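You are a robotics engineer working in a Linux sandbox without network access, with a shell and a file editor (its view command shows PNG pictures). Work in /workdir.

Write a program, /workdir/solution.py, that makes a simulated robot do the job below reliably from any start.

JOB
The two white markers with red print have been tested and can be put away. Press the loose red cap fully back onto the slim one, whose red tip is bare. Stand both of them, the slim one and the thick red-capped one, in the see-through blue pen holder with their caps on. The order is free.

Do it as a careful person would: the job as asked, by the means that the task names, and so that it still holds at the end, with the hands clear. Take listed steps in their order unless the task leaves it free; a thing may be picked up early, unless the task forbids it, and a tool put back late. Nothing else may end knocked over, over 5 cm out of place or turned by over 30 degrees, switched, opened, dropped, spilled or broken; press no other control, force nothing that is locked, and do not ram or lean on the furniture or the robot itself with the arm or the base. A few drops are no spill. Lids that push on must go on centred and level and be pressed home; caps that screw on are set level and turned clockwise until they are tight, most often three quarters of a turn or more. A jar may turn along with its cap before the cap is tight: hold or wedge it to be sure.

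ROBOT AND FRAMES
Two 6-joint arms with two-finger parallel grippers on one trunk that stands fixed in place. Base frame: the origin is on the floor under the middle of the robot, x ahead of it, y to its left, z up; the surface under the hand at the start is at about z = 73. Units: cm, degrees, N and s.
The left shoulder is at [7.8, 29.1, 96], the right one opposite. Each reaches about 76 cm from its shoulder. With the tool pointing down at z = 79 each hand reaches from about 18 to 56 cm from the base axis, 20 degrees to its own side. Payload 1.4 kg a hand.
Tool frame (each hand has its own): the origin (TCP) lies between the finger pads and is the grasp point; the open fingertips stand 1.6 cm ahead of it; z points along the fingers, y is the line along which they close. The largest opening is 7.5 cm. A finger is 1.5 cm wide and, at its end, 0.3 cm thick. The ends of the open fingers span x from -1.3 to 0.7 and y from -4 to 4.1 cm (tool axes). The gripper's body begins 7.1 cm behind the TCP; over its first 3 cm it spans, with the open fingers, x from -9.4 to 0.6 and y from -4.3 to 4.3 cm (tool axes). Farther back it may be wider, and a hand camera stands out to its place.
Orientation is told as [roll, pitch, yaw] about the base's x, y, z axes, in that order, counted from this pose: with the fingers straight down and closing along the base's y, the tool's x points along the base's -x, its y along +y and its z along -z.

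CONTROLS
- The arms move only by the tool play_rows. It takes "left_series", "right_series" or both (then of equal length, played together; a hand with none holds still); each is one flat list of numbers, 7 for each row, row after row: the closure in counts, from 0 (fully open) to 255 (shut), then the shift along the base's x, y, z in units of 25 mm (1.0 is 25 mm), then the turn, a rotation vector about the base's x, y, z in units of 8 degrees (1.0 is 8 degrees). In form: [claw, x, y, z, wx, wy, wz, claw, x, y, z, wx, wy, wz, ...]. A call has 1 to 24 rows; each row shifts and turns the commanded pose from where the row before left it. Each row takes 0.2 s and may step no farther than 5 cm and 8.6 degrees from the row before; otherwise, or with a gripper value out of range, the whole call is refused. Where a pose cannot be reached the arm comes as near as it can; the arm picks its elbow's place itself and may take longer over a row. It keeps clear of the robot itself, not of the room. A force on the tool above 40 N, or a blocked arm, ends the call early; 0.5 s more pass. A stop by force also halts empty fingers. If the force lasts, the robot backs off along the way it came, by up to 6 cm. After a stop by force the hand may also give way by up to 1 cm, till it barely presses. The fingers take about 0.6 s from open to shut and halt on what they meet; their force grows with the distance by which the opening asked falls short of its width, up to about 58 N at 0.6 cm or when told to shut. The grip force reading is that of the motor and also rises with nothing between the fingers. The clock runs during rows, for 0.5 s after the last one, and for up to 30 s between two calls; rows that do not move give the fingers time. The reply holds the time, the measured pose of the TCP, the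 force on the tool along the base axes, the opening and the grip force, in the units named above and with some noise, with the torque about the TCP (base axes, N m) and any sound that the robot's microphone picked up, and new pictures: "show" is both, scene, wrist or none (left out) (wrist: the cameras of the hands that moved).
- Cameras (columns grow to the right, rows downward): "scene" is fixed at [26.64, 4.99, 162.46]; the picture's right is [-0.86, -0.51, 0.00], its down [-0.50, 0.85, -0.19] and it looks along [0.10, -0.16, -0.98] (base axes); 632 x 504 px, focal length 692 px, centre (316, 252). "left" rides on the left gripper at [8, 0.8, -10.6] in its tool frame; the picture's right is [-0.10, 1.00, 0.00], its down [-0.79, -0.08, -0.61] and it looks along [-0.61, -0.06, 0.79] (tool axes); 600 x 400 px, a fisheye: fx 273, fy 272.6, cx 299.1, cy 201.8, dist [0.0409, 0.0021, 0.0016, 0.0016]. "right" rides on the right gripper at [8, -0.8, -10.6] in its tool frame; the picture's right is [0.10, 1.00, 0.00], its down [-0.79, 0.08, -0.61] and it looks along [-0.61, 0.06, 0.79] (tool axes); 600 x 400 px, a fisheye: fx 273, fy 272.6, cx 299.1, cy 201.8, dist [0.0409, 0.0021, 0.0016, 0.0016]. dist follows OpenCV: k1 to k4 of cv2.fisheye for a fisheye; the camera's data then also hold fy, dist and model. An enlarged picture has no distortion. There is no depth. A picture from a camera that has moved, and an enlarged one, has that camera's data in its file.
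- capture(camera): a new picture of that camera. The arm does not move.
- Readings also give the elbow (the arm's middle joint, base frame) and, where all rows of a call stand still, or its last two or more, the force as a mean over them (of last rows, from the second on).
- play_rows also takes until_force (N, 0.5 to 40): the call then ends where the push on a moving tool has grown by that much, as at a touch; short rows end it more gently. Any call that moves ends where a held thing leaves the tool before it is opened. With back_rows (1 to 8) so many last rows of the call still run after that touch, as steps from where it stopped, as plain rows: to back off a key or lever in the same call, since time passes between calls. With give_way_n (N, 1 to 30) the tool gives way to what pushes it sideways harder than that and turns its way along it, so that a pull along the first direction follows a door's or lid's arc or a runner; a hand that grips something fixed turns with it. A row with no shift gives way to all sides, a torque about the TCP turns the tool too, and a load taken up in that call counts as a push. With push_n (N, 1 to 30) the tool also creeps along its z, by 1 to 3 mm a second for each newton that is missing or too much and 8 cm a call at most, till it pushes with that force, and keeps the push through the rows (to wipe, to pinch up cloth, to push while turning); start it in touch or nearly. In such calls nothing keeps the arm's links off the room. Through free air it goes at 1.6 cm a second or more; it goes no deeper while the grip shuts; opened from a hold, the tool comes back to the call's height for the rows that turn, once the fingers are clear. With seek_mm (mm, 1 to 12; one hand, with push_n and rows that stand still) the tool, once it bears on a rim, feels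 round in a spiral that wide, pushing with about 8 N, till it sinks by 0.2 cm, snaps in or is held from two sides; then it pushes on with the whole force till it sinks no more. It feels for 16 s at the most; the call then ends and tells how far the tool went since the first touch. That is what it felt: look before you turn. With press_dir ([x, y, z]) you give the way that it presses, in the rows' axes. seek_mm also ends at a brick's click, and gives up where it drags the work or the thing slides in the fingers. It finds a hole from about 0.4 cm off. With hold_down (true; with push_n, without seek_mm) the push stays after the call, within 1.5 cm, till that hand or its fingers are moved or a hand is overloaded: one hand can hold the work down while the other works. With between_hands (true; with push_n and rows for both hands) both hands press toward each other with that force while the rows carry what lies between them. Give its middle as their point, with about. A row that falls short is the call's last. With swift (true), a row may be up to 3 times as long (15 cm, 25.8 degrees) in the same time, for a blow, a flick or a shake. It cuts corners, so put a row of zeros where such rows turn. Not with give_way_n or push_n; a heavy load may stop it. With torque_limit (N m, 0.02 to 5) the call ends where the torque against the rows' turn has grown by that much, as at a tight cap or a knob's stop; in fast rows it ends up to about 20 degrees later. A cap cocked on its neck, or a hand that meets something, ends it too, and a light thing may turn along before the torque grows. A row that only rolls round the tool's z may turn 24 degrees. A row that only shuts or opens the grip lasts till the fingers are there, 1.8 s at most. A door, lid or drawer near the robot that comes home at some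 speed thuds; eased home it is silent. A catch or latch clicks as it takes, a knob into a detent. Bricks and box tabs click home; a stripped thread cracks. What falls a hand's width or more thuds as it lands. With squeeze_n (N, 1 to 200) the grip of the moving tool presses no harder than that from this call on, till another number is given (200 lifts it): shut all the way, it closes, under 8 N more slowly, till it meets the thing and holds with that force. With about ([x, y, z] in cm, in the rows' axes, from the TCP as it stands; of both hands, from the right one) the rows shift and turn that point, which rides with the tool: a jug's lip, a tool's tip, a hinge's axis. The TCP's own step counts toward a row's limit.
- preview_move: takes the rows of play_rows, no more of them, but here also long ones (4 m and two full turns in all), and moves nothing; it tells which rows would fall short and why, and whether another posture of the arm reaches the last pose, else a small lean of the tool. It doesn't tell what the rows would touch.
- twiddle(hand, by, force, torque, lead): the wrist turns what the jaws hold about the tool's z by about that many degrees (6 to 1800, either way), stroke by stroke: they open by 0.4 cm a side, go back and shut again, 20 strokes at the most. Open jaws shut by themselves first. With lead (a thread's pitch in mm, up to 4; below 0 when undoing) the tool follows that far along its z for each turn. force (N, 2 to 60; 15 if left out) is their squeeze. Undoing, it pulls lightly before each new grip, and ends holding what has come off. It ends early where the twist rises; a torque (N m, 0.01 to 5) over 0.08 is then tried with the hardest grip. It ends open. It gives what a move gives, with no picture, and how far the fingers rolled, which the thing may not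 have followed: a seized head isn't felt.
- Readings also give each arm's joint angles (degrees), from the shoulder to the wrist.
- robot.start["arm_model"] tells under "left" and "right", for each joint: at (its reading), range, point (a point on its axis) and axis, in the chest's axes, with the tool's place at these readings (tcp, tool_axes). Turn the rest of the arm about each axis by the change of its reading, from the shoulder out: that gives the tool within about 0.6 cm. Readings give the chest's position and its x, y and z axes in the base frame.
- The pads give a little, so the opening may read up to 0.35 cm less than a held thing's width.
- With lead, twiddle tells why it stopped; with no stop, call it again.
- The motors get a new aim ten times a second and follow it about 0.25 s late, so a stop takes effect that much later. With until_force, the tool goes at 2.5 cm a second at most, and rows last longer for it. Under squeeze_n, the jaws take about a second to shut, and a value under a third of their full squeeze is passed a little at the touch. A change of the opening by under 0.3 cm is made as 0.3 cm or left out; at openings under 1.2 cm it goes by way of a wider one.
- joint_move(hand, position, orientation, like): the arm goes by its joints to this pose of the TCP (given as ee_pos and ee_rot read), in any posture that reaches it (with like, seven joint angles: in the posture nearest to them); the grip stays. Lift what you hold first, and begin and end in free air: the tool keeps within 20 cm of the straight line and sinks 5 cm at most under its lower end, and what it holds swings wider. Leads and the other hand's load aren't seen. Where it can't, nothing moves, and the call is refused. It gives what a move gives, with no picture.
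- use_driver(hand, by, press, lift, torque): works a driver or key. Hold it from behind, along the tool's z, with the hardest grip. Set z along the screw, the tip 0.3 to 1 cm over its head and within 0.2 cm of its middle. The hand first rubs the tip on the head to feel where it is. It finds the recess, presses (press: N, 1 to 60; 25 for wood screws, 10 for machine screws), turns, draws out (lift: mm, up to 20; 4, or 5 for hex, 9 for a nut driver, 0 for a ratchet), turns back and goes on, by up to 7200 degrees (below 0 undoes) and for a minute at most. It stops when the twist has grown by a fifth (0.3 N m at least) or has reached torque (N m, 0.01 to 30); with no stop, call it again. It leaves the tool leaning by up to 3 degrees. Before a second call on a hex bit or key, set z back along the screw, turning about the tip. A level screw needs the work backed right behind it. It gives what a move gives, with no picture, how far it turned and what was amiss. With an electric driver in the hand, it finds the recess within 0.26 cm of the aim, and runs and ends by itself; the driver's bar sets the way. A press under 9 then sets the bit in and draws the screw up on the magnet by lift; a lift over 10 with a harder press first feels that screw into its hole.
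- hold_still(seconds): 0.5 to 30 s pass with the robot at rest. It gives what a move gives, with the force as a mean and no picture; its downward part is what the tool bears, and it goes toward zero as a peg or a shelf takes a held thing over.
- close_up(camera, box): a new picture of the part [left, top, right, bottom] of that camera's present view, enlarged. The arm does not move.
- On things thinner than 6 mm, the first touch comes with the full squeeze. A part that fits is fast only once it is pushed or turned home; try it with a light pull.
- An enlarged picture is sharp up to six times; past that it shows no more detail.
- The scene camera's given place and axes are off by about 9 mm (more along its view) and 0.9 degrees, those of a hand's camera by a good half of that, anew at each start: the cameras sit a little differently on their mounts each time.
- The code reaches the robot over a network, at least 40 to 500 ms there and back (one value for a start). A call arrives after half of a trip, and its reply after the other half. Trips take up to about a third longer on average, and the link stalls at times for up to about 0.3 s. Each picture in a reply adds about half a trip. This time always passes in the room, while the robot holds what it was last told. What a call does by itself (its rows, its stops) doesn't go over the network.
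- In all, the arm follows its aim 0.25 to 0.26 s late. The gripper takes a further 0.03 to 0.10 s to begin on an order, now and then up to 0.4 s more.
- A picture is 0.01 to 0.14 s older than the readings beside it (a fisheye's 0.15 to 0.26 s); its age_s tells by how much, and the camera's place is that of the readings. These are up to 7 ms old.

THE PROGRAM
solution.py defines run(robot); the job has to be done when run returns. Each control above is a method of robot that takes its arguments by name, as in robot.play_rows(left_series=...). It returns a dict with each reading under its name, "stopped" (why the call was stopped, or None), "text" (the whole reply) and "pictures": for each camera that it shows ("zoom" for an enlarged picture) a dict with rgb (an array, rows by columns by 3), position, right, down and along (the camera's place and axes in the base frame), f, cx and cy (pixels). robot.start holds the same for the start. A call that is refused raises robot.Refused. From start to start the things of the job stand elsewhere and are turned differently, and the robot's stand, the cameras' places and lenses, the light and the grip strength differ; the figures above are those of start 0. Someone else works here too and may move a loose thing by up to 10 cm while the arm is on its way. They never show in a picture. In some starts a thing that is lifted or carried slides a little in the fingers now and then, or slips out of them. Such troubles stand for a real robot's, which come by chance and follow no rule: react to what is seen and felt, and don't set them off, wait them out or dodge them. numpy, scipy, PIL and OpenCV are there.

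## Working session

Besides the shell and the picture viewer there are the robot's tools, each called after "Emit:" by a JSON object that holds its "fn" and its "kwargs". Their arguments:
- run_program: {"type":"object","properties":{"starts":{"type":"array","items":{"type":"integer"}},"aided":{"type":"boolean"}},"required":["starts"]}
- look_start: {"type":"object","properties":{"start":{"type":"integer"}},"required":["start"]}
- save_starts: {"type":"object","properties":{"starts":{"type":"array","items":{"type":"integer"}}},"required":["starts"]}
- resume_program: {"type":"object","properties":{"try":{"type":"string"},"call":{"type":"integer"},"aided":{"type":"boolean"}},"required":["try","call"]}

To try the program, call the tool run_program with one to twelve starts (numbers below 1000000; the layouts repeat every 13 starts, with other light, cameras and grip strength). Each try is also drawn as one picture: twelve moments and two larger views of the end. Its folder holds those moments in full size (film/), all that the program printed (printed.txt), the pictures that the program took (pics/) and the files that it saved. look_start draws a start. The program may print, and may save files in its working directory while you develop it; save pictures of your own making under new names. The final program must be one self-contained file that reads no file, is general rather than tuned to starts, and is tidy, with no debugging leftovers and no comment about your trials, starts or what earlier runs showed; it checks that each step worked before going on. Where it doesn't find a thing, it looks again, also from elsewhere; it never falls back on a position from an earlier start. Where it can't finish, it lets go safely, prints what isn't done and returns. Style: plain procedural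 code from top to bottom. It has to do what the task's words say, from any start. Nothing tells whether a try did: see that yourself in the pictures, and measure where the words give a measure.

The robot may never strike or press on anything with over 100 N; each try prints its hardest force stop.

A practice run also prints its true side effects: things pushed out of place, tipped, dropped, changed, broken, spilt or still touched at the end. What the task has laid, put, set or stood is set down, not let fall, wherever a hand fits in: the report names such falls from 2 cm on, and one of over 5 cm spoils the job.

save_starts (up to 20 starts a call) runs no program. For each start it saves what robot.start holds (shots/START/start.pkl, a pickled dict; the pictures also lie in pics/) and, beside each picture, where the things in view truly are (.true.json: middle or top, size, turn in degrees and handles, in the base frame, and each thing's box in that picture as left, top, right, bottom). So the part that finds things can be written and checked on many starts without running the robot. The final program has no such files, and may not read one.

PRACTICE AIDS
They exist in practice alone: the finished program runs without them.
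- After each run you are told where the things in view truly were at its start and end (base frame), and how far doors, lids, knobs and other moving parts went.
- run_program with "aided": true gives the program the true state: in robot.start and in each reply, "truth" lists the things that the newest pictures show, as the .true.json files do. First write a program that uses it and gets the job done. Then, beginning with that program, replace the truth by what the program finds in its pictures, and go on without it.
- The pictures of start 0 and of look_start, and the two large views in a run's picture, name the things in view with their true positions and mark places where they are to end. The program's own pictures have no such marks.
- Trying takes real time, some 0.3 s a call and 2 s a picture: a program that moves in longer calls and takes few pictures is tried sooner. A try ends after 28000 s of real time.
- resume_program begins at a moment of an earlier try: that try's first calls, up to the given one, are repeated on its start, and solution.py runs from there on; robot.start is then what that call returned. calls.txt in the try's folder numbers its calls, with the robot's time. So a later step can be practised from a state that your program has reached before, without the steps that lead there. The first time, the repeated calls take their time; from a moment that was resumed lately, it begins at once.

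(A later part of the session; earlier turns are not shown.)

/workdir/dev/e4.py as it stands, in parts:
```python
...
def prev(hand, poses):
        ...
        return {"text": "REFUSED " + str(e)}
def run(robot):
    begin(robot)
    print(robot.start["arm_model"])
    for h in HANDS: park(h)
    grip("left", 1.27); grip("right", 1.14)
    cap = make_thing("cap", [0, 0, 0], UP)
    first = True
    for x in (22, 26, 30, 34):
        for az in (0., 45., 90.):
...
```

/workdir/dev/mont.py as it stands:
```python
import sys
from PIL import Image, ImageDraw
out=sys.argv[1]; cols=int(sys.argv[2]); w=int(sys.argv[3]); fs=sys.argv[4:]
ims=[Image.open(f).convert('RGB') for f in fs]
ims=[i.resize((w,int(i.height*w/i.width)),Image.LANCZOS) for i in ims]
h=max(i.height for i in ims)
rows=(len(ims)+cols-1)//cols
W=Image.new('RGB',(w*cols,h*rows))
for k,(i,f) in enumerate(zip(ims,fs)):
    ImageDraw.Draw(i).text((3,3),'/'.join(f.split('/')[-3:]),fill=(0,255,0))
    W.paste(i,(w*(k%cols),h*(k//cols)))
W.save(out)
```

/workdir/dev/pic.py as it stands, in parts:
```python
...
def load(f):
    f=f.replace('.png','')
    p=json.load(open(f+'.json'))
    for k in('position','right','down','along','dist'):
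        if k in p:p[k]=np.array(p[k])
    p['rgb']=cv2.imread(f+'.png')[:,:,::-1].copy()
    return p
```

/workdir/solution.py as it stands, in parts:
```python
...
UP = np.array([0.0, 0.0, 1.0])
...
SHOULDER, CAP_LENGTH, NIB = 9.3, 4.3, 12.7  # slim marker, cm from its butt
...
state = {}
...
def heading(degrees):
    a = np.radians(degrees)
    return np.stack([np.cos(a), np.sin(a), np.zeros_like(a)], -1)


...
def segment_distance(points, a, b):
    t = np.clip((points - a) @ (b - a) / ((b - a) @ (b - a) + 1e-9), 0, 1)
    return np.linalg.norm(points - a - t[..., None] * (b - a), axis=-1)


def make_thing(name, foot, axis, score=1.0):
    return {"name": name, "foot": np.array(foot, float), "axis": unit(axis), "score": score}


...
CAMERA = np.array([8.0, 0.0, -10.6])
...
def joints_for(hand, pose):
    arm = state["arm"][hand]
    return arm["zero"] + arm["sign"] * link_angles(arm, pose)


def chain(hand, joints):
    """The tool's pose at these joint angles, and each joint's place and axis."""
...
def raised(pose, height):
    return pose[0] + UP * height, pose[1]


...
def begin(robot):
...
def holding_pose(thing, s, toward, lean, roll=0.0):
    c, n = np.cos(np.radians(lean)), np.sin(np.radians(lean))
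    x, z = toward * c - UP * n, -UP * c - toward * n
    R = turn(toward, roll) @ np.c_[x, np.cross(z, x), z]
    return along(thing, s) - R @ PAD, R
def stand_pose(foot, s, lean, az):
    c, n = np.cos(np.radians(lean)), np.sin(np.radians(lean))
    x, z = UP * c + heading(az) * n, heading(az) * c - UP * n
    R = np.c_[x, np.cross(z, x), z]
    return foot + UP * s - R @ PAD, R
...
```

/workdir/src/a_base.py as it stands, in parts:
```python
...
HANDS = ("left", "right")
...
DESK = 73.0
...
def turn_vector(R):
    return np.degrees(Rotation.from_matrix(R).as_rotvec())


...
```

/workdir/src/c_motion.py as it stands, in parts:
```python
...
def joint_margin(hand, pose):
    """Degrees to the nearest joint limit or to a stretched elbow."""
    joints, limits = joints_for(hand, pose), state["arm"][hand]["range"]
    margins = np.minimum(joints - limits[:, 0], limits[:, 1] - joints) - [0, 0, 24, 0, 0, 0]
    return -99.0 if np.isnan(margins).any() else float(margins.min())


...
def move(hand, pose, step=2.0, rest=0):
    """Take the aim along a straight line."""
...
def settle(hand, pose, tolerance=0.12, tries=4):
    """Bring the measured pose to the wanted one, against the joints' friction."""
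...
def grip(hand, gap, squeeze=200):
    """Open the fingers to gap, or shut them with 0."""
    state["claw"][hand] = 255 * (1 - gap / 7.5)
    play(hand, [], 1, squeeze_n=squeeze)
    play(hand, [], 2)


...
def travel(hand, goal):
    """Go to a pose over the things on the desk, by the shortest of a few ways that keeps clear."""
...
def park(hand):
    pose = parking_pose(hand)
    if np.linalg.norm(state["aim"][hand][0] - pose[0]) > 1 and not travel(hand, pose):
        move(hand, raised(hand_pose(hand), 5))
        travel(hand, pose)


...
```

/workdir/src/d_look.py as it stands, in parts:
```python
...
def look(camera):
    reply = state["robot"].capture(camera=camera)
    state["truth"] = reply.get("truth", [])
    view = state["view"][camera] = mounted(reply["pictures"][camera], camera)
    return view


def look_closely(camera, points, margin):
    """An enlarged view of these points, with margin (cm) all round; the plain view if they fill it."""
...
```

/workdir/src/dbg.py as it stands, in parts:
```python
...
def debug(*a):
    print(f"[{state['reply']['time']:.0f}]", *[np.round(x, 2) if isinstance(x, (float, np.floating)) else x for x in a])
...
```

```bash
cd /workdir && cat > dev/guard.py <<'EOF'
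import sys,pickle; sys.path.insert(0,'.')
from solution import *
st=pickle.load(open('shots/2/start.pkl','rb'))
class R: start=st
begin(R)
def segs(hand,pose):
    q=joints_for(hand,pose); P,pts,ax=chain(hand,q)
    p,Rm=pose
    cam=p+Rm@CAMERA; wr=p+Rm@state['arm'][hand]['wrist']; gb=p+Rm@[-4.4,0,-8]
    return dict(upper=(pts[1],pts[2]),fore=(pts[2],pts[3]),l45=(pts[3],wr),grip=(wr,gb),cam=(cam,cam+1e-3)),q
def sd(a,b):
    t=np.linspace(0,1,60)[:,None]
    return segment_distance(a[0]+t*(a[1]-a[0]),*b).min()
spot=np.array([33,-3,75.]); cap=make_thing('cap',spot+UP*SHOULDER,UP)
for lean,az,up in [(15,-20,1.2),(15,0,2.4),(15,20,3.5),(15,40,4.5),(15,60,5.5),(15,-40,-3),(15,-80,-3),(25,40,-3),(25,60,-3),(25,0,-3),(25,-80,-3)]:
    pr=stand_pose(spot,7.6,lean,125.)
    g=raised(holding_pose(cap,2.7,heading(az+180.),15),up)
    (A,qa),(B,qb)=segs('left',g),segs('right',pr)
    d=sorted((round(sd(A[a],B[b]),1),a,b) for a in A for b in B)
    print(lean,az,up,qa,qb,[(float(x),a,b) for x,a,b in d[:6]])
print(segs('right',stand_pose(spot,7.6,15,125.)))
print(segs('right',stand_pose(spot,7.6,25,125.)))
print(state['arm']['left'])
EOF
python dev/guard.py; head -70 runs/006_start2/calls.txt | cut -c1-200 | tail -45
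```

```text
15 -20 1.2 [51.12 31.39 83.92 51.79 97.69 30.27] [18.06 68.55 79.   79.87 22.49 40.32] [(8.9, 'grip', 'cam'), (15.9, 'l45', 'cam'), (16.3, 'grip', 'fore'), (18.4, 'l45', 'fore'), (18.9, 'grip', 'upper'), (19.0, 'grip', 'grip')]
15 0 2.4 [ 51.33  32.19  79.7   58.62 101.66  50.38] [18.06 68.55 79.   79.87 22.49 40.32] [(9.9, 'grip', 'cam'), (16.8, 'l45', 'cam'), (16.9, 'grip', 'fore'), (18.5, 'cam', 'cam'), (18.5, 'l45', 'fore'), (18.8, 'grip', 'upper')]
15 20 3.5 [ 51.46  33.75  74.55  66.84 104.2   70.88] [18.06 68.55 79.   79.87 22.49 40.32] [(11.0, 'grip', 'cam'), (17.0, 'cam', 'cam'), (17.5, 'cam', 'upper'), (17.5, 'grip', 'fore'), (17.6, 'l45', 'cam'), (18.3, 'cam', 'fore')]
15 40 4.5 [ 51.5   35.9   68.79  75.73 104.99  91.58] [18.06 68.55 79.   79.87 22.49 40.32] [(12.1, 'grip', 'cam'), (13.7, 'cam', 'upper'), (14.3, 'cam', 'fore'), (15.3, 'cam', 'cam'), (18.2, 'grip', 'fore'), (18.3, 'l45', 'cam')]
15 60 5.5 [ 51.44  38.35  62.6   84.66 103.94 112.15] [18.06 68.55 79.   79.87 22.49 40.32] [(10.5, 'cam', 'fore'), (10.6, 'cam', 'upper'), (13.1, 'grip', 'cam'), (13.5, 'cam', 'cam'), (18.6, 'grip', 'fore'), (18.9, 'l45', 'fore')]
15 -40 -3 [50.86 33.37 90.84 41.05 92.8  10.52] [18.06 68.55 79.   79.87 22.49 40.32] [(7.5, 'grip', 'cam'), (12.8, 'l45', 'cam'), (15.2, 'grip', 'grip'), (16.2, 'grip', 'fore'), (18.0, 'l45', 'fore'), (19.2, 'grip', 'l45')]
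15 -80 -3 [ 50.3   33.89  89.87  43.14  82.64 -28.82] [18.06 68.55 79.   79.87 22.49 40.32] [(7.6, 'grip', 'cam'), (12.8, 'l45', 'cam'), (15.2, 'grip', 'grip'), (16.1, 'grip', 'fore'), (18.1, 'l45', 'fore'), (19.3, 'fore', 'cam')]
25 40 -3 [ 51.5   38.69  81.49  60.24 104.99  91.58] [18.59 58.58 87.91 64.75 29.62 55.1 ] [(7.2, 'grip', 'cam'), (9.9, 'l45', 'cam'), (12.7, 'cam', 'cam'), (15.0, 'grip', 'grip'), (16.0, 'fore', 'cam'), (16.8, 'grip', 'fore')]
25 60 -3 [ 51.44  40.71  78.15  66.75 103.94 112.15] [18.59 58.58 87.91 64.75 29.62 55.1 ] [(7.6, 'grip', 'cam'), (9.8, 'l45', 'cam'), (10.4, 'cam', 'cam'), (14.9, 'cam', 'fore'), (15.3, 'cam', 'grip'), (15.4, 'grip', 'grip')]
25 0 -3 [ 51.33  35.12  87.66  47.73 101.66  50.38] [18.59 58.58 87.91 64.75 29.62 55.1 ] [(6.3, 'grip', 'cam'), (10.2, 'l45', 'cam'), (14.3, 'grip', 'grip'), (16.2, 'cam', 'cam'), (16.7, 'fore', 'cam'), (16.9, 'grip', 'fore')]
25 -80 -3 [ 50.3   33.89  89.87  43.14  82.64 -28.82] [18.59 58.58 87.91 64.75 29.62 55.1 ] [(5.7, 'grip', 'cam'), (10.3, 'l45', 'cam'), (13.9, 'grip', 'grip'), (16.3, 'grip', 'fore'), (17.0, 'fore', 'cam'), (17.5, 'grip', 'l45')]
({'upper': (array([  7.89, -29.39,  96.01]), array([ 31.25, -21.77, 105.67])), 'fore': (array([ 31.25, -21.77, 105.67]), array([ 48.56, -16.13,  88.21])), 'l45': (array([ 48.56, -16.13,  88.21]), array([ 43.39, -17.82,  83.2 ])), 'grip': (array([ 43.39, -17.82,  83.2 ]), array([ 38.59, -10.99,  80.97])), 'cam': (array([ 38.19, -10.42,  93.62]), array([ 38.2 , -10.42,  93.62]))}, array([18.06, 68.55, 79.  , 79.87, 22.49, 40.32]))
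({'upper': (array([  7.88, -29.37,  96.01]), array([ 29.23, -22.19, 109.78])), 'fore': (array([ 29.23, -22.19, 109.78]), array([ 46.8 , -16.28,  92.66])), 'l45': (array([ 46.8 , -16.28,  92.66]), array([ 43.17, -17.51,  86.34])), 'grip': (array([ 43.17, -17.51,  86.34]), array([ 38.67, -11.1 ,  82.69])), 'cam': (array([37.02, -8.74, 95.02]), array([37.02, -8.74, 95.03]))}, array([18.59, 58.58, 87.91, 64.75, 29.62, 55.1 ]))
{'at': array([28.45, 11.39, 90.34, 78.43, 89.68, 28.44]), 'range': array([[-148.,  173.],
       [ -88.,  118.],
       [   2.,  175.],
       [ -88.,   88.],
       [   2.,  178.],
       [-118.,  118.]]), 'points': array([[  6.01,  30.  ,  91.92],
       [  7.77,  29.05,  96.01],
       [ 12.35,  26.56, 121.89],
       [ 34.51,  14.54, 122.79],
       [ 37.97,  12.66, 115.38],
       [ 34.48,  14.54, 111.86]]), 'axes': array([[ 0.  ,  0.  , -1.  ],
       [ 0.48,  0.88,  0.  ],
       [ 0.48,  0.88,  0.  ],
       [ 0.48,  0.88,  0.  ],
       [ 0.88, -0.48, -0.  ],
       [ 0.01,  0.  ,  1.  ]]), 'pose': (array([30.01, 14.5 , 98.78]), array([[-1.  ,  0.  , -0.01],
       [ 0.  ,  1.  , -0.  ],
       [ 0.  , -0.  , -1.  ]])), 'wrist': array([ -4.4 ,  -0.01, -16.63]), 'base': array([ 6.01, 30.  , 96.01]), 'shoulder': np.float64(2.0000251598457446), 'links': array([26.4 , 25.22,  7.4 ]), 'sign': array([-1.,  1.,  1.,  1.,  1., -1.]), 'zero': array([ -0.03,  -0.01,  13.78, -13.77,  90.  ,  -0.  ])}
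26 12.0 s preview_move
27 12.1 s preview_move
28 12.1 s preview_move
29 12.2 s preview_move
30 12.3 s preview_move
31 16.4 s play_rows
32 17.4 s play_rows
33 18.3 s play_rows
34 19.1 s play_rows
35 19.1 s preview_move
36 19.2 s preview_move
37 19.3 s preview_move
38 19.4 s preview_move
39 19.4 s preview_move
40 19.5 s preview_move
41 19.6 s preview_move
42 19.6 s preview_move
43 19.7 s preview_move
44 21.1 s play_rows
45 22.7 s play_rows
46 23.7 s play_rows
47 24.4 s play_rows
48 24.5 s preview_move
49 24.6 s preview_move
50 24.6 s preview_move
51 24.7 s preview_move
52 24.8 s preview_move
53 24.8 s preview_move
54 24.9 s preview_move
55 24.9 s preview_move
56 25.0 s preview_move
57 26.2 s play_rows
58 27.4 s play_rows
59 28.4 s play_rows
60 29.3 s play_rows
61 29.4 s preview_move
62 29.5 s preview_move
63 29.6 s preview_move
64 29.6 s preview_move
65 29.7 s preview_move
66 29.8 s preview_move
67 29.8 s preview_move
68 29.9 s preview_move
69 30.0 s preview_move
70 31.3 s play_rows
```

View /workdir/runs/006_start2/film.png

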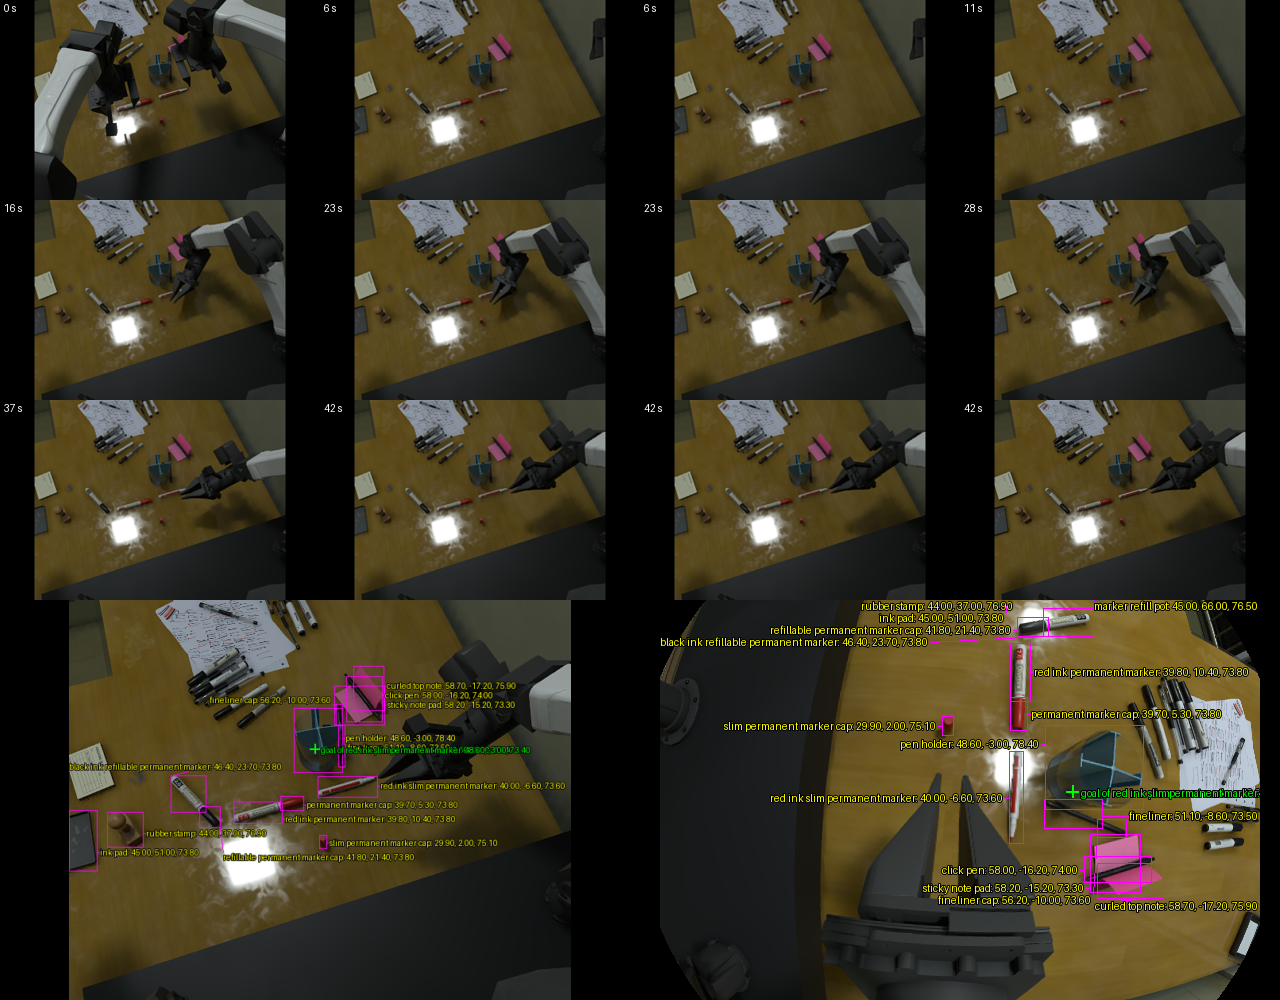

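```bash
cd /workdir && python - <<'EOF'
s=open('dev/e4.py').read()
s=s[:s.index('def run(robot)')]
s+='''
import re
def prev2(pl, pr):
    out = {}
    for hand, poses in (("left", pl), ("right", pr)):
        rows, (p0, R0) = [], state["aim"][hand]
        for p, R in poses:
            rows += [state["claw"][hand], *((p - p0) / 2.5), *(turn_vector(R @ R0.T) / 8)]
            p0, R0 = p, R
        out[hand + "_series"] = [float(v) for v in rows]
    try:
        return state["robot"].preview_move(**out)["text"]
    except state["robot"].Refused as e:
        return "REFUSED " + str(e)
def brief(t):
    if "every row" in t: return "ok"
    m = re.findall(r"(left|right) hand would fall short: row ([\\d, ]+) \\(row \\d+: (.{0,30})", t)
    return ";".join(h[0] + r.split(",")[0] + "-" + r.split(", ")[-1] + ("A" if "other" in w else "J" if "joint" in w else "B") for h, r, w in m) or t[:80]
def run(robot):
    begin(robot)
    for h in HANDS: park(h)
    grip("left", 1.27); grip("right", 1.14)
    cap = make_thing("cap", [0, 0, 0], UP)
    spot = np.array([33, -3, DESK])
    for lean in (15, 20, 25, 30, 35):
        for azr in (115., 125., 140.):
            pr = stand_pose(spot, 7.6, lean, azr)
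            if joint_margin("right", pr) < 1: continue
            line = []
            for az in (-120, -100, -60, -20, 0, 20, 40):
                g = holding_pose(dict(cap, foot=spot + UP * SHOULDER), 2.7, heading(az + 180.), 15)
                mid = (g[0] + [-2, 14, 9], g[1])
                L = [state["aim"]["left"], mid] + [raised(g, 9 - i) for i in range(13)]
                line.append(f"{az}:" + brief(prev2(L, [pr] * len(L))))
            print(lean, azr, round(joint_margin("right", pr)), line)
    for lean in (25, 20, 30):
        pr = stand_pose(spot + UP * 2, 7.6, lean, 125.)
        travel("right", raised(pr, 3)); move("right", pr); settle("right", pr)
        line = []
        for az in (-120, -100, -60, -20, 0, 20, 40):
            g = holding_pose(dict(cap, foot=spot + UP * (2 + SHOULDER)), 2.7, heading(az + 180.), 15)
            mid = (g[0] + [-2, 14, 9], g[1])
            line.append(f"{az}:" + brief(prev("left", [state["aim"]["left"], mid] + [raised(g, 9 - i) for i in range(13)])["text"]))
        print("real", lean, line)
        for az in (20, -100):
          for dz in (10, 6, 2):
            print("  map az", az, "dz", dz)
            for dy in (4, 0, -4, -8):
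                g = holding_pose(dict(cap, foot=spot + UP * (2 + SHOULDER)), 2.7, heading(az + 180.), 15)
                L = [(g[0] + [-9, 14, dz], g[1])] + [(g[0] + [dx, dy, dz], g[1]) for dx in range(-9, 10, 2)]
                t = prev("left", L)["text"]
                m = re.search(r"fall short: row ([\\d, ]+)", t)
                rows = [int(v) for v in m.group(1).replace(",", " ").split()] if m else []
                print("     dy", dy, "".join("#" if i + 1 in rows else "." for i in range(len(L))), brief(t))
          if lean != 25: break
'''
open('dev/e5.py','w').write(s)
EOF
cat src/a_base.py src/dbg.py src/b_vision.py src/c_motion.py src/d_look.py dev/e5.py > solution.py; python -c "import solution"
```

```text
(no output)
```

Emit:
{"fn": "run_program", "kwargs": {"starts": [2], "aided": true}}

```text
start 2: the program ran to its end; ended at 35 s after 170 calls; force stops 0; side effects: none; picture: runs/007_start2/film.png
truly, at the start (base frame, cm): red ink permanent marker middle [39.8, 10.4, 73.8], turned 179.0 degrees; pen holder top [48.6, -3.0, 73.4], turned 45.0 degrees; red ink slim permanent marker middle [40.0, -6.6, 73.6], turned 180.0 degrees; slim permanent marker cap middle [29.9, 2.0, 75.1], turned 180.0 degrees; pen holder middle [48.6, -3.0, 78.4], turned 45.0 degrees; refillable permanent marker cap middle [41.8, 21.4, 73.8], turned 117.0 degrees; permanent marker cap middle [39.7, 5.3, 73.8], turned 179.0 degrees; fineliner middle [51.1, -8.6, 73.5], turned -106.0 degrees; black ink refillable permanent marker middle [46.4, 23.7, 73.8], turned 117.0 degrees; fineliner cap middle [56.2, -10.0, 73.6], turned -106.0 degrees; curled top note middle [58.7, -17.2, 75.9], its own corners [[63.0, -16.7, 79.0], [54.7, -18.8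, 79.0], [54.8, -19.6, 73.6], [63.2, -17.5, 73.6]], 36% lying open; rubber stamp middle [44.0, 37.0, 76.9], turned -160.0 degrees; click pen middle [58.0, -16.2, 74.0], turned 104.0 degrees; sticky note pad middle [58.2, -15.2, 73.3], turned -166.0 degrees; slim permanent marker cap middle [60.9, 9.3, 73.7], turned 28.0 degrees; slim whiteboard marker cap middle [64.3, 13.5, 73.7], turned 20.0 degrees
truly, at the end (base frame, cm): red ink permanent marker middle [39.8, 10.4, 73.8], turned 179.0 degrees; pen holder top [48.6, -3.0, 73.4], turned 45.0 degrees; red ink slim permanent marker middle [40.0, -6.6, 73.6], turned 180.0 degrees; slim permanent marker cap middle [29.9, 2.0, 75.1], turned 180.0 degrees; permanent marker cap middle [39.7, 5.3, 73.8], turned 179.0 degrees; pen holder middle [48.6, -3.0, 78.4], turned 45.0 degrees; fineliner middle [51.1, -8.6, 73.5], turned -106.0 degrees; fineliner cap middle [56.2, -10.0, 73.6], turned -106.0 degrees; refillable permanent marker cap middle [41.8, 21.4, 73.8], turned 117.0 degrees; rubber stamp middle [44.0, 37.0, 76.9], turned -160.0 degrees; sticky note pad middle [58.2, -15.2, 73.3], turned -166.0 degrees; curled top note middle [58.7, -17.2, 75.9], its own corners [[63.0, -16.7, 79.0], [54.7, -18.8, 79.0], [54.8, -19.6, 73.6], [63.2, -17.5, 73.6]], 36% lying open; click pen middle [58.0, -16.2, 74.0], turned 104.0 degrees; slim permanent marker cap middle [60.9, 9.3, 73.7], turned 28.0 degrees; black ink refillable permanent marker middle [46.4, 23.7, 73.8], turned 117.0 degrees; ink pad middle [45.0, 51.0, 73.8], turned 180.0 degrees
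:ok', '-100:ok', '-60:ok', '-20:ok', '0:ok', '20:ok', '40:ok']
30 125.0 31 ['-120:ok', '-100:ok', '-60:ok', '-20:ok', '0:ok', '20:ok', '40:ok']
30 140.0 5 ['-120:l7-15A', '-100:l7-15A', '-60:l7-15A', '-20:l6-15A', '0:l6-15A', '20:l5-15A', '40:l4-15A']
35 115.0 33 ['-120:ok', '-100:ok', '-60:ok', '-20:ok', '0:ok', '20:ok', '40:ok']
35 125.0 35 ['-120:ok', '-100:ok', '-60:ok', '-20:ok', '0:ok', '20:ok', '40:ok']
35 140.0 11 ['-120:l7-15A', '-100:l7-15A', '-60:l7-15A', '-20:l5-15A', '0:l4-15A', '20:l3-15A', '40:l3-15A']
[10] travel right [33.45 -3.64 86.29] rows 18 spare 0.3
real 25 ['-120:ok', '-100:ok', '-60:ok', '-20:ok', '0:ok', '20:ok', '40:ok']
  map az 20 dz 10
     dy 4 ........... ok
     dy 0 .........## l10-11J
     dy -4 ..######### l3-11A
     dy -8 .########## l2-11A
  map az 20 dz 6
     dy 4 ........... ok
     dy 0 ....####### l5-11A
     dy -4 .########## l2-11A
     dy -8 .########## l2-11A
  map az 20 dz 2
     dy 4 ........... ok
     dy 0 ....####### l5-11A
     dy -4 .########## l2-11A
     dy -8 .########## l2-11A
  map az -100 dz 10
     dy 4 ........... ok
     dy 0 .........## l10-11J
     dy -4 ...######## l4-11A
     dy -8 .########## l2-11A
  map az -100 dz 6
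     dy 4 ........... ok
     dy 0 ........... ok
     dy -4 .########## l2-11A
     dy -8 .########## l2-11A
  map az -100 dz 2
     dy 4 ........... ok
     dy 0 ........... ok
     dy -4 .########## l2-11A
     dy -8 .########## l2-11A
[23] travel right [33.48 -3.69 86.22] rows 5 spare 2.33
real 20 ['-120:ok', '-100:ok', '-60:ok', '-20:ok', '0:ok', '20:l9-15A', '40:l8-15A']
  map az 20 dz 10
     dy 4 ........... ok
     dy 0 .........## l10-11J
     dy -4 .....###### l6-11J
     dy -8 .########## l2-11J
  map az 20 dz 6
     dy 4 ........... ok
     dy 0 ........... ok
     dy -4 ..######### l3-11A
     dy -8 .########## l2-11A
  map az 20 dz 2
     dy 4 ........... ok
     dy 0 .....###### l6-11A
     dy -4 ..######### l3-11A
     dy -8 .########## l2-11A
[29] travel right [33.41 -3.59 86.36] rows 5 spare 2.75
real 30 ['-120:ok', '-100:ok', '-60:ok', '-20:ok', '0:ok', '20:ok', '40:ok']
  map az 20 dz 10
     dy 4 ........... ok
     dy 0 .........## l10-11J
     dy -4 .########## l2-11A
     dy -8 .########## l2-11A
  map az 20 dz 6
     dy 4 ........... ok
     dy 0 ....####### l5-11A
     dy -4 .########## l2-11A
     dy -8 .########## l2-11A
  map az 20 dz 2
     dy 4 ........... ok
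     dy 0 ........... ok
     dy -4 .########## l2-11A
     dy -8 .########## l2-11A
```

```bash
cd /workdir && cat $(ls -d runs/* | tail -1)/printed.txt | cut -c1-220
```

```text
[0] travel left [30. 40. 99.] rows 11 spare 9.47
[3] travel right [ 30. -40.  99.] rows 14 spare 14.73
15 115.0 15 ['-120:ok', '-100:ok', '-60:ok', '-20:ok', '0:ok', '20:ok', '40:ok']
15 125.0 10 ['-120:ok', '-100:ok', '-60:ok', '-20:l10-15A', '0:l9-15A', '20:l8-15A', '40:l7-15A']
20 115.0 19 ['-120:ok', '-100:ok', '-60:ok', '-20:ok', '0:ok', '20:ok', '40:ok']
20 125.0 19 ['-120:ok', '-100:ok', '-60:ok', '-20:l10-15A', '0:l8-15A', '20:l7-15A', '40:l6-15A']
25 115.0 24 ['-120:ok', '-100:ok', '-60:ok', '-20:ok', '0:ok', '20:ok', '40:ok']
25 125.0 26 ['-120:ok', '-100:ok', '-60:ok', '-20:ok', '0:ok', '20:l7-15A', '40:l5-15A']
30 115.0 29 ['-120:ok', '-100:ok', '-60:ok', '-20:ok', '0:ok', '20:ok', '40:ok']
30 125.0 31 ['-120:ok', '-100:ok', '-60:ok', '-20:ok', '0:ok', '20:ok', '40:ok']
30 140.0 5 ['-120:l7-15A', '-100:l7-15A', '-60:l7-15A', '-20:l6-15A', '0:l6-15A', '20:l5-15A', '40:l4-15A']
35 115.0 33 ['-120:ok', '-100:ok', '-60:ok', '-20:ok', '0:ok', '20:ok', '40:ok']
35 125.0 35 ['-120:ok', '-100:ok', '-60:ok', '-20:ok', '0:ok', '20:ok', '40:ok']
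35 140.0 11 ['-120:l7-15A', '-100:l7-15A', '-60:l7-15A', '-20:l5-15A', '0:l4-15A', '20:l3-15A', '40:l3-15A']
[10] travel right [33.45 -3.64 86.29] rows 18 spare 0.3
real 25 ['-120:ok', '-100:ok', '-60:ok', '-20:ok', '0:ok', '20:ok', '40:ok']
  map az 20 dz 10
     dy 4 ........... ok
     dy 0 .........## l10-11J
     dy -4 ..######### l3-11A
     dy -8 .########## l2-11A
  map az 20 dz 6
     dy 4 ........... ok
     dy 0 ....####### l5-11A
     dy -4 .########## l2-11A
     dy -8 .########## l2-11A
  map az 20 dz 2
     dy 4 ........... ok
     dy 0 ....####### l5-11A
     dy -4 .########## l2-11A
     dy -8 .########## l2-11A
  map az -100 dz 10
     dy 4 ........... ok
     dy 0 .........## l10-11J
     dy -4 ...######## l4-11A
     dy -8 .########## l2-11A
  map az -100 dz 6
     dy 4 ........... ok
     dy 0 ........... ok
     dy -4 .########## l2-11A
     dy -8 .########## l2-11A
  map az -100 dz 2
     dy 4 ........... ok
     dy 0 ........... ok
     dy -4 .########## l2-11A
     dy -8 .########## l2-11A
[23] travel right [33.48 -3.69 86.22] rows 5 spare 2.33
real 20 ['-120:ok', '-100:ok', '-60:ok', '-20:ok', '0:ok', '20:l9-15A', '40:l8-15A']
  map az 20 dz 10
     dy 4 ........... ok
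     dy 0 .........## l10-11J
     dy -4 .....###### l6-11J
     dy -8 .########## l2-11J
  map az 20 dz 6
     dy 4 ........... ok
     dy 0 ........... ok
     dy -4 ..######### l3-11A
     dy -8 .########## l2-11A
  map az 20 dz 2
     dy 4 ........... ok
     dy 0 .....###### l6-11A
     dy -4 ..######### l3-11A
     dy -8 .########## l2-11A
[29] travel right [33.41 -3.59 86.36] rows 5 spare 2.75
real 30 ['-120:ok', '-100:ok', '-60:ok', '-20:ok', '0:ok', '20:ok', '40:ok']
  map az 20 dz 10
     dy 4 ........... ok
     dy 0 .........## l10-11J
     dy -4 .########## l2-11A
     dy -8 .########## l2-11A
  map az 20 dz 6
     dy 4 ........... ok
     dy 0 ....####### l5-11A
     dy -4 .########## l2-11A
     dy -8 .########## l2-11A
  map az 20 dz 2
     dy 4 ........... ok
     dy 0 ........... ok
     dy -4 .########## l2-11A
     dy -8 .########## l2-11A
```

```bash
cd /workdir && python - <<'EOF'
s=open('dev/e5.py').read()
s=s[:s.index('def run(robot)')]
s+='''
def viewing_pose(hand, target, az, elevation, distance, above=15):
    offset, axes = state["lens"][hand]
    ahead = heading(az) * np.cos(np.radians(elevation - above)) - UP * np.sin(np.radians(elevation - above))
    right = heading(az + 90)
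    R = np.array([right, np.cross(ahead, right), ahead]).T @ axes
    eye = target - distance * (heading(az) * np.cos(np.radians(elevation)) - UP * np.sin(np.radians(elevation)))
    return eye - R @ offset, R
def run(robot):
    import pickle
    begin(robot)
    T = {t["name"]: t for t in robot.start["truth"] if "centre" in t and t["centre"][0] < 62}
    top = np.array(T["pen holder"]["centre"]) + [0, 0, 5.5]
    state["holder"] = {"top": top}
    for h in HANDS: park(h)
    look("scene"); look_closely("scene", [top], 7.5)
    grip("left", 1.27); grip("right", 1.14)
    cap = make_thing("cap", [0, 0, 0], UP)
    data = []
    for xy in [(27, 0), (33, -3), (33, 6), (29, -9)]:
      spot = np.array([*xy, DESK])
      for lean in (18, 25):
        for azr in (100., 110., 120.):
            pr = stand_pose(spot, 7.4, lean, azr)
            if joint_margin("right", pr) < 4: continue
            line = []
            for az in (-150, -120, -90, -60, -20):
              for beta in (15, 23):
                g = holding_pose(dict(cap, foot=spot + UP * SHOULDER), 2.8, heading(az + 180.), beta)
                if joint_margin("left", raised(g, 4)) < 2: line.append("   -   "); continue
                n = heading(azr + 180)
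                L = [(g[0] - 14 * n + UP * 6, g[1])] + [(g[0] + n * d + UP * dz, g[1]) for dz in (4.5, 0) for d in (-2, -1, 0, 1, 2, 3, 4, 5, 6, 7)]
                t = prev2(L, [pr] * len(L))
                m = re.search(r"left hand would fall short: row ([\\d, ]+)", t)
                rows = [int(v) for v in m.group(1).replace(",", " ").split()] if m else []
                data.append((pr, L, rows, t))
                a = min([r - 4 for r in rows if 2 <= r <= 11] + [8]); b = min([r - 14 for r in rows if r >= 12] + [8])
                line.append(f"{az}/{beta}:{a},{b}" + ("J" if "joint" in t else "") + ("R" if "right hand" in t else ""))
            print(xy, lean, azr, round(joint_margin("right", pr)), " ".join(line))
    pickle.dump(data, open("guard.pkl", "wb"))
    grip("left", 7.5); grip("right", 7.5)
    for h, views in (("left", [(-45., 35, 26), (-70., 20, 24), (-30., 12, 26), (-50., 50, 24)]), ("right", [(30., 35, 22), (60., 15, 22), (30., 55, 20)])):
        for az, el, d in views:
            pose = viewing_pose(h, top, az, el, d)
            debug(h, az, el, d, pose[0], joint_margin(h, pose))
            if joint_margin(h, pose) > 2 and travel(h, pose):
                look(h); look_closely(h, [top, top - UP * 10], 7)
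        park(h)
'''
open('dev/e6.py','w').write(s)
EOF
cat src/a_base.py src/dbg.py src/b_vision.py src/c_motion.py src/d_look.py dev/e6.py > solution.py; python -c "import solution"
```

```text
(no output)
```

Emit:
{"fn": "run_program", "kwargs": {"starts": [2], "aided": true}}

```text
start 2: the program ran to its end; ended at 61 s after 225 calls; force stops 0; side effects: none; picture: runs/008_start2/film.png
truly, at the start (base frame, cm): red ink permanent marker middle [39.8, 10.4, 73.8], turned 179.0 degrees; pen holder top [48.6, -3.0, 73.4], turned 45.0 degrees; red ink slim permanent marker middle [40.0, -6.6, 73.6], turned 180.0 degrees; slim permanent marker cap middle [29.9, 2.0, 75.1], turned 180.0 degrees; pen holder middle [48.6, -3.0, 78.4], turned 45.0 degrees; refillable permanent marker cap middle [41.8, 21.4, 73.8], turned 117.0 degrees; permanent marker cap middle [39.7, 5.3, 73.8], turned 179.0 degrees; fineliner middle [51.1, -8.6, 73.5], turned -106.0 degrees; black ink refillable permanent marker middle [46.4, 23.7, 73.8], turned 117.0 degrees; fineliner cap middle [56.2, -10.0, 73.6], turned -106.0 degrees; curled top note middle [58.7, -17.2, 75.9], its own corners [[63.0, -16.7, 79.0], [54.7, -18.8, 79.0], [54.8, -19.6, 73.6], [63.2, -17.5, 73.6]], 36% lying open; rubber stamp middle [44.0, 37.0, 76.9], turned -160.0 degrees; click pen middle [58.0, -16.2, 74.0], turned 104.0 degrees; sticky note pad middle [58.2, -15.2, 73.3], turned -166.0 degrees; slim permanent marker cap middle [60.9, 9.3, 73.7], turned 28.0 degrees; slim whiteboard marker cap middle [64.3, 13.5, 73.7], turned 20.0 degrees
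truly, at the end (base frame, cm): red ink permanent marker middle [39.8, 10.4, 73.8], turned 179.0 degrees; pen holder top [48.6, -3.0, 73.4], turned 45.0 degrees; red ink slim permanent marker middle [40.0, -6.6, 73.6], turned 180.0 degrees; rubber stamp middle [44.0, 37.0, 76.9], turned -160.0 degrees; ink pad middle [45.0, 51.0, 73.8], turned 180.0 degrees; refillable permanent marker cap middle [41.8, 21.4, 73.8], turned 117.0 degrees; black ink refillable permanent marker middle [46.4, 23.7, 73.8], turned 117.0 degrees; cupboard light switch middle [58.2, -43.7, 127.2], turned to -7.0 degrees (shut -7.0, open 7.0); block of packing slips middle [59.0, 42.5, 73.5], turned -172.0 degrees; door light switch middle [59.9, -43.7, 127.2], turned to -7.0 degrees (shut -7.0, open 7.0); curled top note middle [58.7, -17.2, 75.9], its own corners [[63.0, -16.7, 79.0], [54.7, -18.8, 79.0], [54.8, -19.6, 73.6], [63.2, -17.5, 73.6]], 36% lying open; click pen middle [58.0, -16.2, 74.0], turned 104.0 degrees; fineliner middle [51.1, -8.6, 73.5], turned -106.0 degrees; sticky note pad middle [58.2, -15.2, 73.3], turned -166.0 degrees; pen holder middle [48.6, -3.0, 78.4], turned 45.0 degrees; permanent marker cap middle [39.7, 5.3, 73.8], turned 179.0 degrees
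truly, parts that move: cupboard light switch turns from -7 (shut) to 7 (open) degrees: -7 at the start, -7 to -7 on the way, -7 at the end; door light switch turns from -7 (shut) to 7 (open) degrees: -7 at the start, -7 to -7 on the way, -7 at the end; click pen button slides from 0 (shut) to 8 (open) mm: -0 at the start, -0 to -0 on the way, -0 at the end
-150/15:8,8 -150/23:7,8J -120/15:8,7 -120/23:8,8 -90/15:8,7 -90/23:8,8 -60/15:8,7 -60/23:8,8 -20/15:8,8 -20/23:7,8
(33, -3) 25 110.0 23 -150/15:7,7J -150/23:6,8J -120/15:8,8 -120/23:8,8 -90/15:7,6 -90/23:8,7 -60/15:8,7 -60/23:8,8 -20/15:8,7 -20/23:5,7
(33, -3) 25 120.0 26 -150/15:7,5J -150/23:5,8J -120/15:8,6 -120/23:8,8 -90/15:7,6 -90/23:8,8 -60/15:6,6 -60/23:8,8 -20/15:3,-2 -20/23:2,-2
(33, 6) 18 120.0 16 -150/15:8,8J -150/23:-2,8J -120/15:8,8 -120/23:8,8 -90/15:8,7 -90/23:8,8 -60/15:8,8 -60/23:8,8 -20/15:8,8 -20/23:8,8
(33, 6) 25 110.0 5 -150/15:-2,8J -150/23:-2,8J -120/15:8,8 -120/23:8,8 -90/15:8,7 -90/23:8,8 -60/15:8,7 -60/23:8,8 -20/15:8,8 -20/23:8,8
(33, 6) 25 120.0 23 -150/15:8,8J -150/23:-2,8J -120/15:8,8 -120/23:8,8 -90/15:8,6 -90/23:8,7 -60/15:8,7 -60/23:8,8 -20/15:8,7 -20/23:8,8
(29, -9) 18 100.0 16 -150/15:1,-2 -150/23:4,7 -120/15:1,-2 -120/23:4,-2 -90/15:1,-2 -90/23:4,-2 -60/15:1,-2 -60/23:4,-2 -20/15:1,-2 -20/23:3,-2
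(29, -9) 18 110.0 20 -150/15:1,-2 -150/23:2,-2 -120/15:1,-2 -120/23:3,-2 -90/15:1,-2 -90/23:3,-2 -60/15:1,-2 -60/23:4,-2 -20/15:1,-2 -20/23:3,-2
(29, -9) 18 120.0 24 -150/15:0,-2 -150/23:0,-2 -120/15:1,-2 -120/23:2,-2 -90/15:1,-2 -90/23:3,-2 -60/15:1,-2 -60/23:3,-2 -20/15:1,-2 -20/23:3,-2
(29, -9) 25 100.0 16 -150/15:3,-2 -150/23:5,8J -120/15:3,-2 -120/23:7,8 -90/15:2,-2 -90/23:5,8 -60/15:2,-2 -60/23:4,7 -20/15:2,-2 -20/23:3,-2
(29, -9) 25 110.0 25 -150/15:1,-2 -150/23:4,6J -120/15:1,-2 -120/23:4,8 -90/15:1,-2 -90/23:4,-2 -60/15:1,-2 -60/23:4,-2 -20/15:1,-2 -20/23:3,-2
(29, -9) 25 120.0 30 -150/15:-1,-2 -150/23:1,-2 -120/15:0,-2 -120/23:2,-2 -90/15:0,-2 -90/23:3,-2 -60/15:0,-2 -60/23:3,-2 -20/15:0,-2 -20/23:2,-2
[29] left -45.0 35 26 [42.29  3.21 94.02] 52.73
[29] travel left [42.29  3.21 94.02] rows 19 spare 7.12
[33] left -70.0 20 24 [45.36  5.71 90.7 ] 47.63
[33] travel left [45.36  5.71 90.7 ] rows 6 spare 4.58
[35] left -30.0 12 26 [38.08  2.99 89.76] 16.19
[35] travel left [38.08  2.99 89.76] rows 9 spare 3.69
[38] left -50.0 50 24 [45.56  0.52 94.44] 16.15
[38] travel left [45.56  0.52 94.44] rows 16 spare 3.73
[42] travel left [30. 40. 99.] rows 20 spare 6.37
[46] right 30.0 35 22 [43.67 -5.86 91.79] 53.15
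[46] travel right [43.67 -5.86 91.79] rows 18 spare 4.03
[51] right 60.0 15 22 [44.59 -9.98 89.37] 30.61
[51] travel right [44.59 -9.98 89.37] rows 7 spare 2.44
[53] right 30.0 55 20 [47.3  -3.77 91.62] 14.03
[53] travel right [47.3  -3.77 91.62] rows 14 spare 1.97
[56] travel right [ 30. -40.  99.] rows 19 spare 3.43
```

```bash
cd /workdir; cat $(ls -d runs/* | tail -1)/printed.txt | cut -c1-220; ls $(ls -d runs/* | tail -1)/pics
```

```text
[0] travel left [30. 40. 99.] rows 11 spare 9.47
[3] travel right [ 30. -40.  99.] rows 14 spare 14.73
(27, 0) 18 110.0 10 -150/15:4,7 -150/23:8,8 -120/15:4,-2 -120/23:8,8 -90/15:3,-2 -90/23:7,8 -60/15:3,-2 -60/23:5,7 -20/15:2,-2 -20/23:3,-2
(27, 0) 18 120.0 17 -150/15:2,-2 -150/23:8,7 -120/15:2,-2 -120/23:8,8 -90/15:2,-2 -90/23:5,8 -60/15:2,-2 -60/23:4,-2 -20/15:1,-2 -20/23:3,-2
(27, 0) 25 110.0 13 -150/15:7,7 -150/23:8,8 -120/15:7,7 -120/23:8,8 -90/15:6,7 -90/23:8,8 -60/15:5,6 -60/23:7,8 -20/15:5,6 -20/23:4,7
(27, 0) 25 120.0 23 -150/15:5,5 -150/23:8,8 -120/15:5,6 -120/23:8,8 -90/15:3,6 -90/23:8,7 -60/15:3,-2 -60/23:5,8 -20/15:2,-2 -20/23:3,-2
(33, -3) 18 100.0 6 -150/15:8,8 -150/23:7,8J -120/15:8,8 -120/23:8,8 -90/15:8,8 -90/23:8,8 -60/15:8,8 -60/23:8,8 -20/15:7,8 -20/23:4,-2
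(33, -3) 18 110.0 16 -150/15:7,7J -150/23:6,8J -120/15:8,8 -120/23:8,8 -90/15:7,7 -90/23:8,8 -60/15:6,7 -60/23:7,8 -20/15:5,7 -20/23:3,-2
(33, -3) 18 120.0 20 -150/15:3,-2 -150/23:5,8J -120/15:4,-2 -120/23:8,8 -90/15:4,-2 -90/23:8,8 -60/15:3,-2 -60/23:7,5 -20/15:2,-2 -20/23:2,-2
(33, -3) 25 100.0 10 -150/15:8,8 -150/23:7,8J -120/15:8,7 -120/23:8,8 -90/15:8,7 -90/23:8,8 -60/15:8,7 -60/23:8,8 -20/15:8,8 -20/23:7,8
(33, -3) 25 110.0 23 -150/15:7,7J -150/23:6,8J -120/15:8,8 -120/23:8,8 -90/15:7,6 -90/23:8,7 -60/15:8,7 -60/23:8,8 -20/15:8,7 -20/23:5,7
(33, -3) 25 120.0 26 -150/15:7,5J -150/23:5,8J -120/15:8,6 -120/23:8,8 -90/15:7,6 -90/23:8,8 -60/15:6,6 -60/23:8,8 -20/15:3,-2 -20/23:2,-2
(33, 6) 18 120.0 16 -150/15:8,8J -150/23:-2,8J -120/15:8,8 -120/23:8,8 -90/15:8,7 -90/23:8,8 -60/15:8,8 -60/23:8,8 -20/15:8,8 -20/23:8,8
(33, 6) 25 110.0 5 -150/15:-2,8J -150/23:-2,8J -120/15:8,8 -120/23:8,8 -90/15:8,7 -90/23:8,8 -60/15:8,7 -60/23:8,8 -20/15:8,8 -20/23:8,8
(33, 6) 25 120.0 23 -150/15:8,8J -150/23:-2,8J -120/15:8,8 -120/23:8,8 -90/15:8,6 -90/23:8,7 -60/15:8,7 -60/23:8,8 -20/15:8,7 -20/23:8,8
(29, -9) 18 100.0 16 -150/15:1,-2 -150/23:4,7 -120/15:1,-2 -120/23:4,-2 -90/15:1,-2 -90/23:4,-2 -60/15:1,-2 -60/23:4,-2 -20/15:1,-2 -20/23:3,-2
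(29, -9) 18 110.0 20 -150/15:1,-2 -150/23:2,-2 -120/15:1,-2 -120/23:3,-2 -90/15:1,-2 -90/23:3,-2 -60/15:1,-2 -60/23:4,-2 -20/15:1,-2 -20/23:3,-2
(29, -9) 18 120.0 24 -150/15:0,-2 -150/23:0,-2 -120/15:1,-2 -120/23:2,-2 -90/15:1,-2 -90/23:3,-2 -60/15:1,-2 -60/23:3,-2 -20/15:1,-2 -20/23:3,-2
(29, -9) 25 100.0 16 -150/15:3,-2 -150/23:5,8J -120/15:3,-2 -120/23:7,8 -90/15:2,-2 -90/23:5,8 -60/15:2,-2 -60/23:4,7 -20/15:2,-2 -20/23:3,-2
(29, -9) 25 110.0 25 -150/15:1,-2 -150/23:4,6J -120/15:1,-2 -120/23:4,8 -90/15:1,-2 -90/23:4,-2 -60/15:1,-2 -60/23:4,-2 -20/15:1,-2 -20/23:3,-2
(29, -9) 25 120.0 30 -150/15:-1,-2 -150/23:1,-2 -120/15:0,-2 -120/23:2,-2 -90/15:0,-2 -90/23:3,-2 -60/15:0,-2 -60/23:3,-2 -20/15:0,-2 -20/23:2,-2
[29] left -45.0 35 26 [42.29  3.21 94.02] 52.73
[29] travel left [42.29  3.21 94.02] rows 19 spare 7.12
[33] left -70.0 20 24 [45.36  5.71 90.7 ] 47.63
[33] travel left [45.36  5.71 90.7 ] rows 6 spare 4.58
[35] left -30.0 12 26 [38.08  2.99 89.76] 16.19
[35] travel left [38.08  2.99 89.76] rows 9 spare 3.69
[38] left -50.0 50 24 [45.56  0.52 94.44] 16.15
[38] travel left [45.56  0.52 94.44] rows 16 spare 3.73
[42] travel left [30. 40. 99.] rows 20 spare 6.37
[46] right 30.0 35 22 [43.67 -5.86 91.79] 53.15
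[46] travel right [43.67 -5.86 91.79] rows 18 spare 4.03
[51] right 60.0 15 22 [44.59 -9.98 89.37] 30.61
[51] travel right [44.59 -9.98 89.37] rows 7 spare 2.44
[53] right 30.0 55 20 [47.3  -3.77 91.62] 14.03
[53] travel right [47.3  -3.77 91.62] rows 14 spare 1.97
[56] travel right [ 30. -40.  99.] rows 19 spare 3.43
000_left.json
000_left.png
000_right.json
000_right.png
000_scene.json
000_scene.png
004_scene.json
004_scene.png
005_zoom.json
005_zoom.png
210_left.json
210_left.png
211_zoom.json
211_zoom.png
213_left.json
213_left.png
214_zoom.json
214_zoom.png
216_left.json
216_left.png
217_zoom.json
217_zoom.png
220_left.json
220_left.png
221_zoom.json
221_zoom.png
225_right.json
225_right.png
226_zoom.json
226_zoom.png
228_right.json
228_right.png
229_zoom.json
229_zoom.png
232_right.json
232_right.png
233_zoom.json
233_zoom.png
```

```bash
cd /workdir && R=runs/008_start2/pics; python dev/mont.py dev/a.png 4 480 $R/005_zoom.png $R/211_zoom.png $R/214_zoom.png $R/217_zoom.png $R/221_zoom.png $R/226_zoom.png $R/229_zoom.png $R/233_zoom.png; python dev/mont.py dev/b.png 3 600 $R/210_left.png $R/213_left.png $R/216_left.png $R/225_right.png $R/228_right.png $R/004_scene.png
```

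```text
(no output)
```

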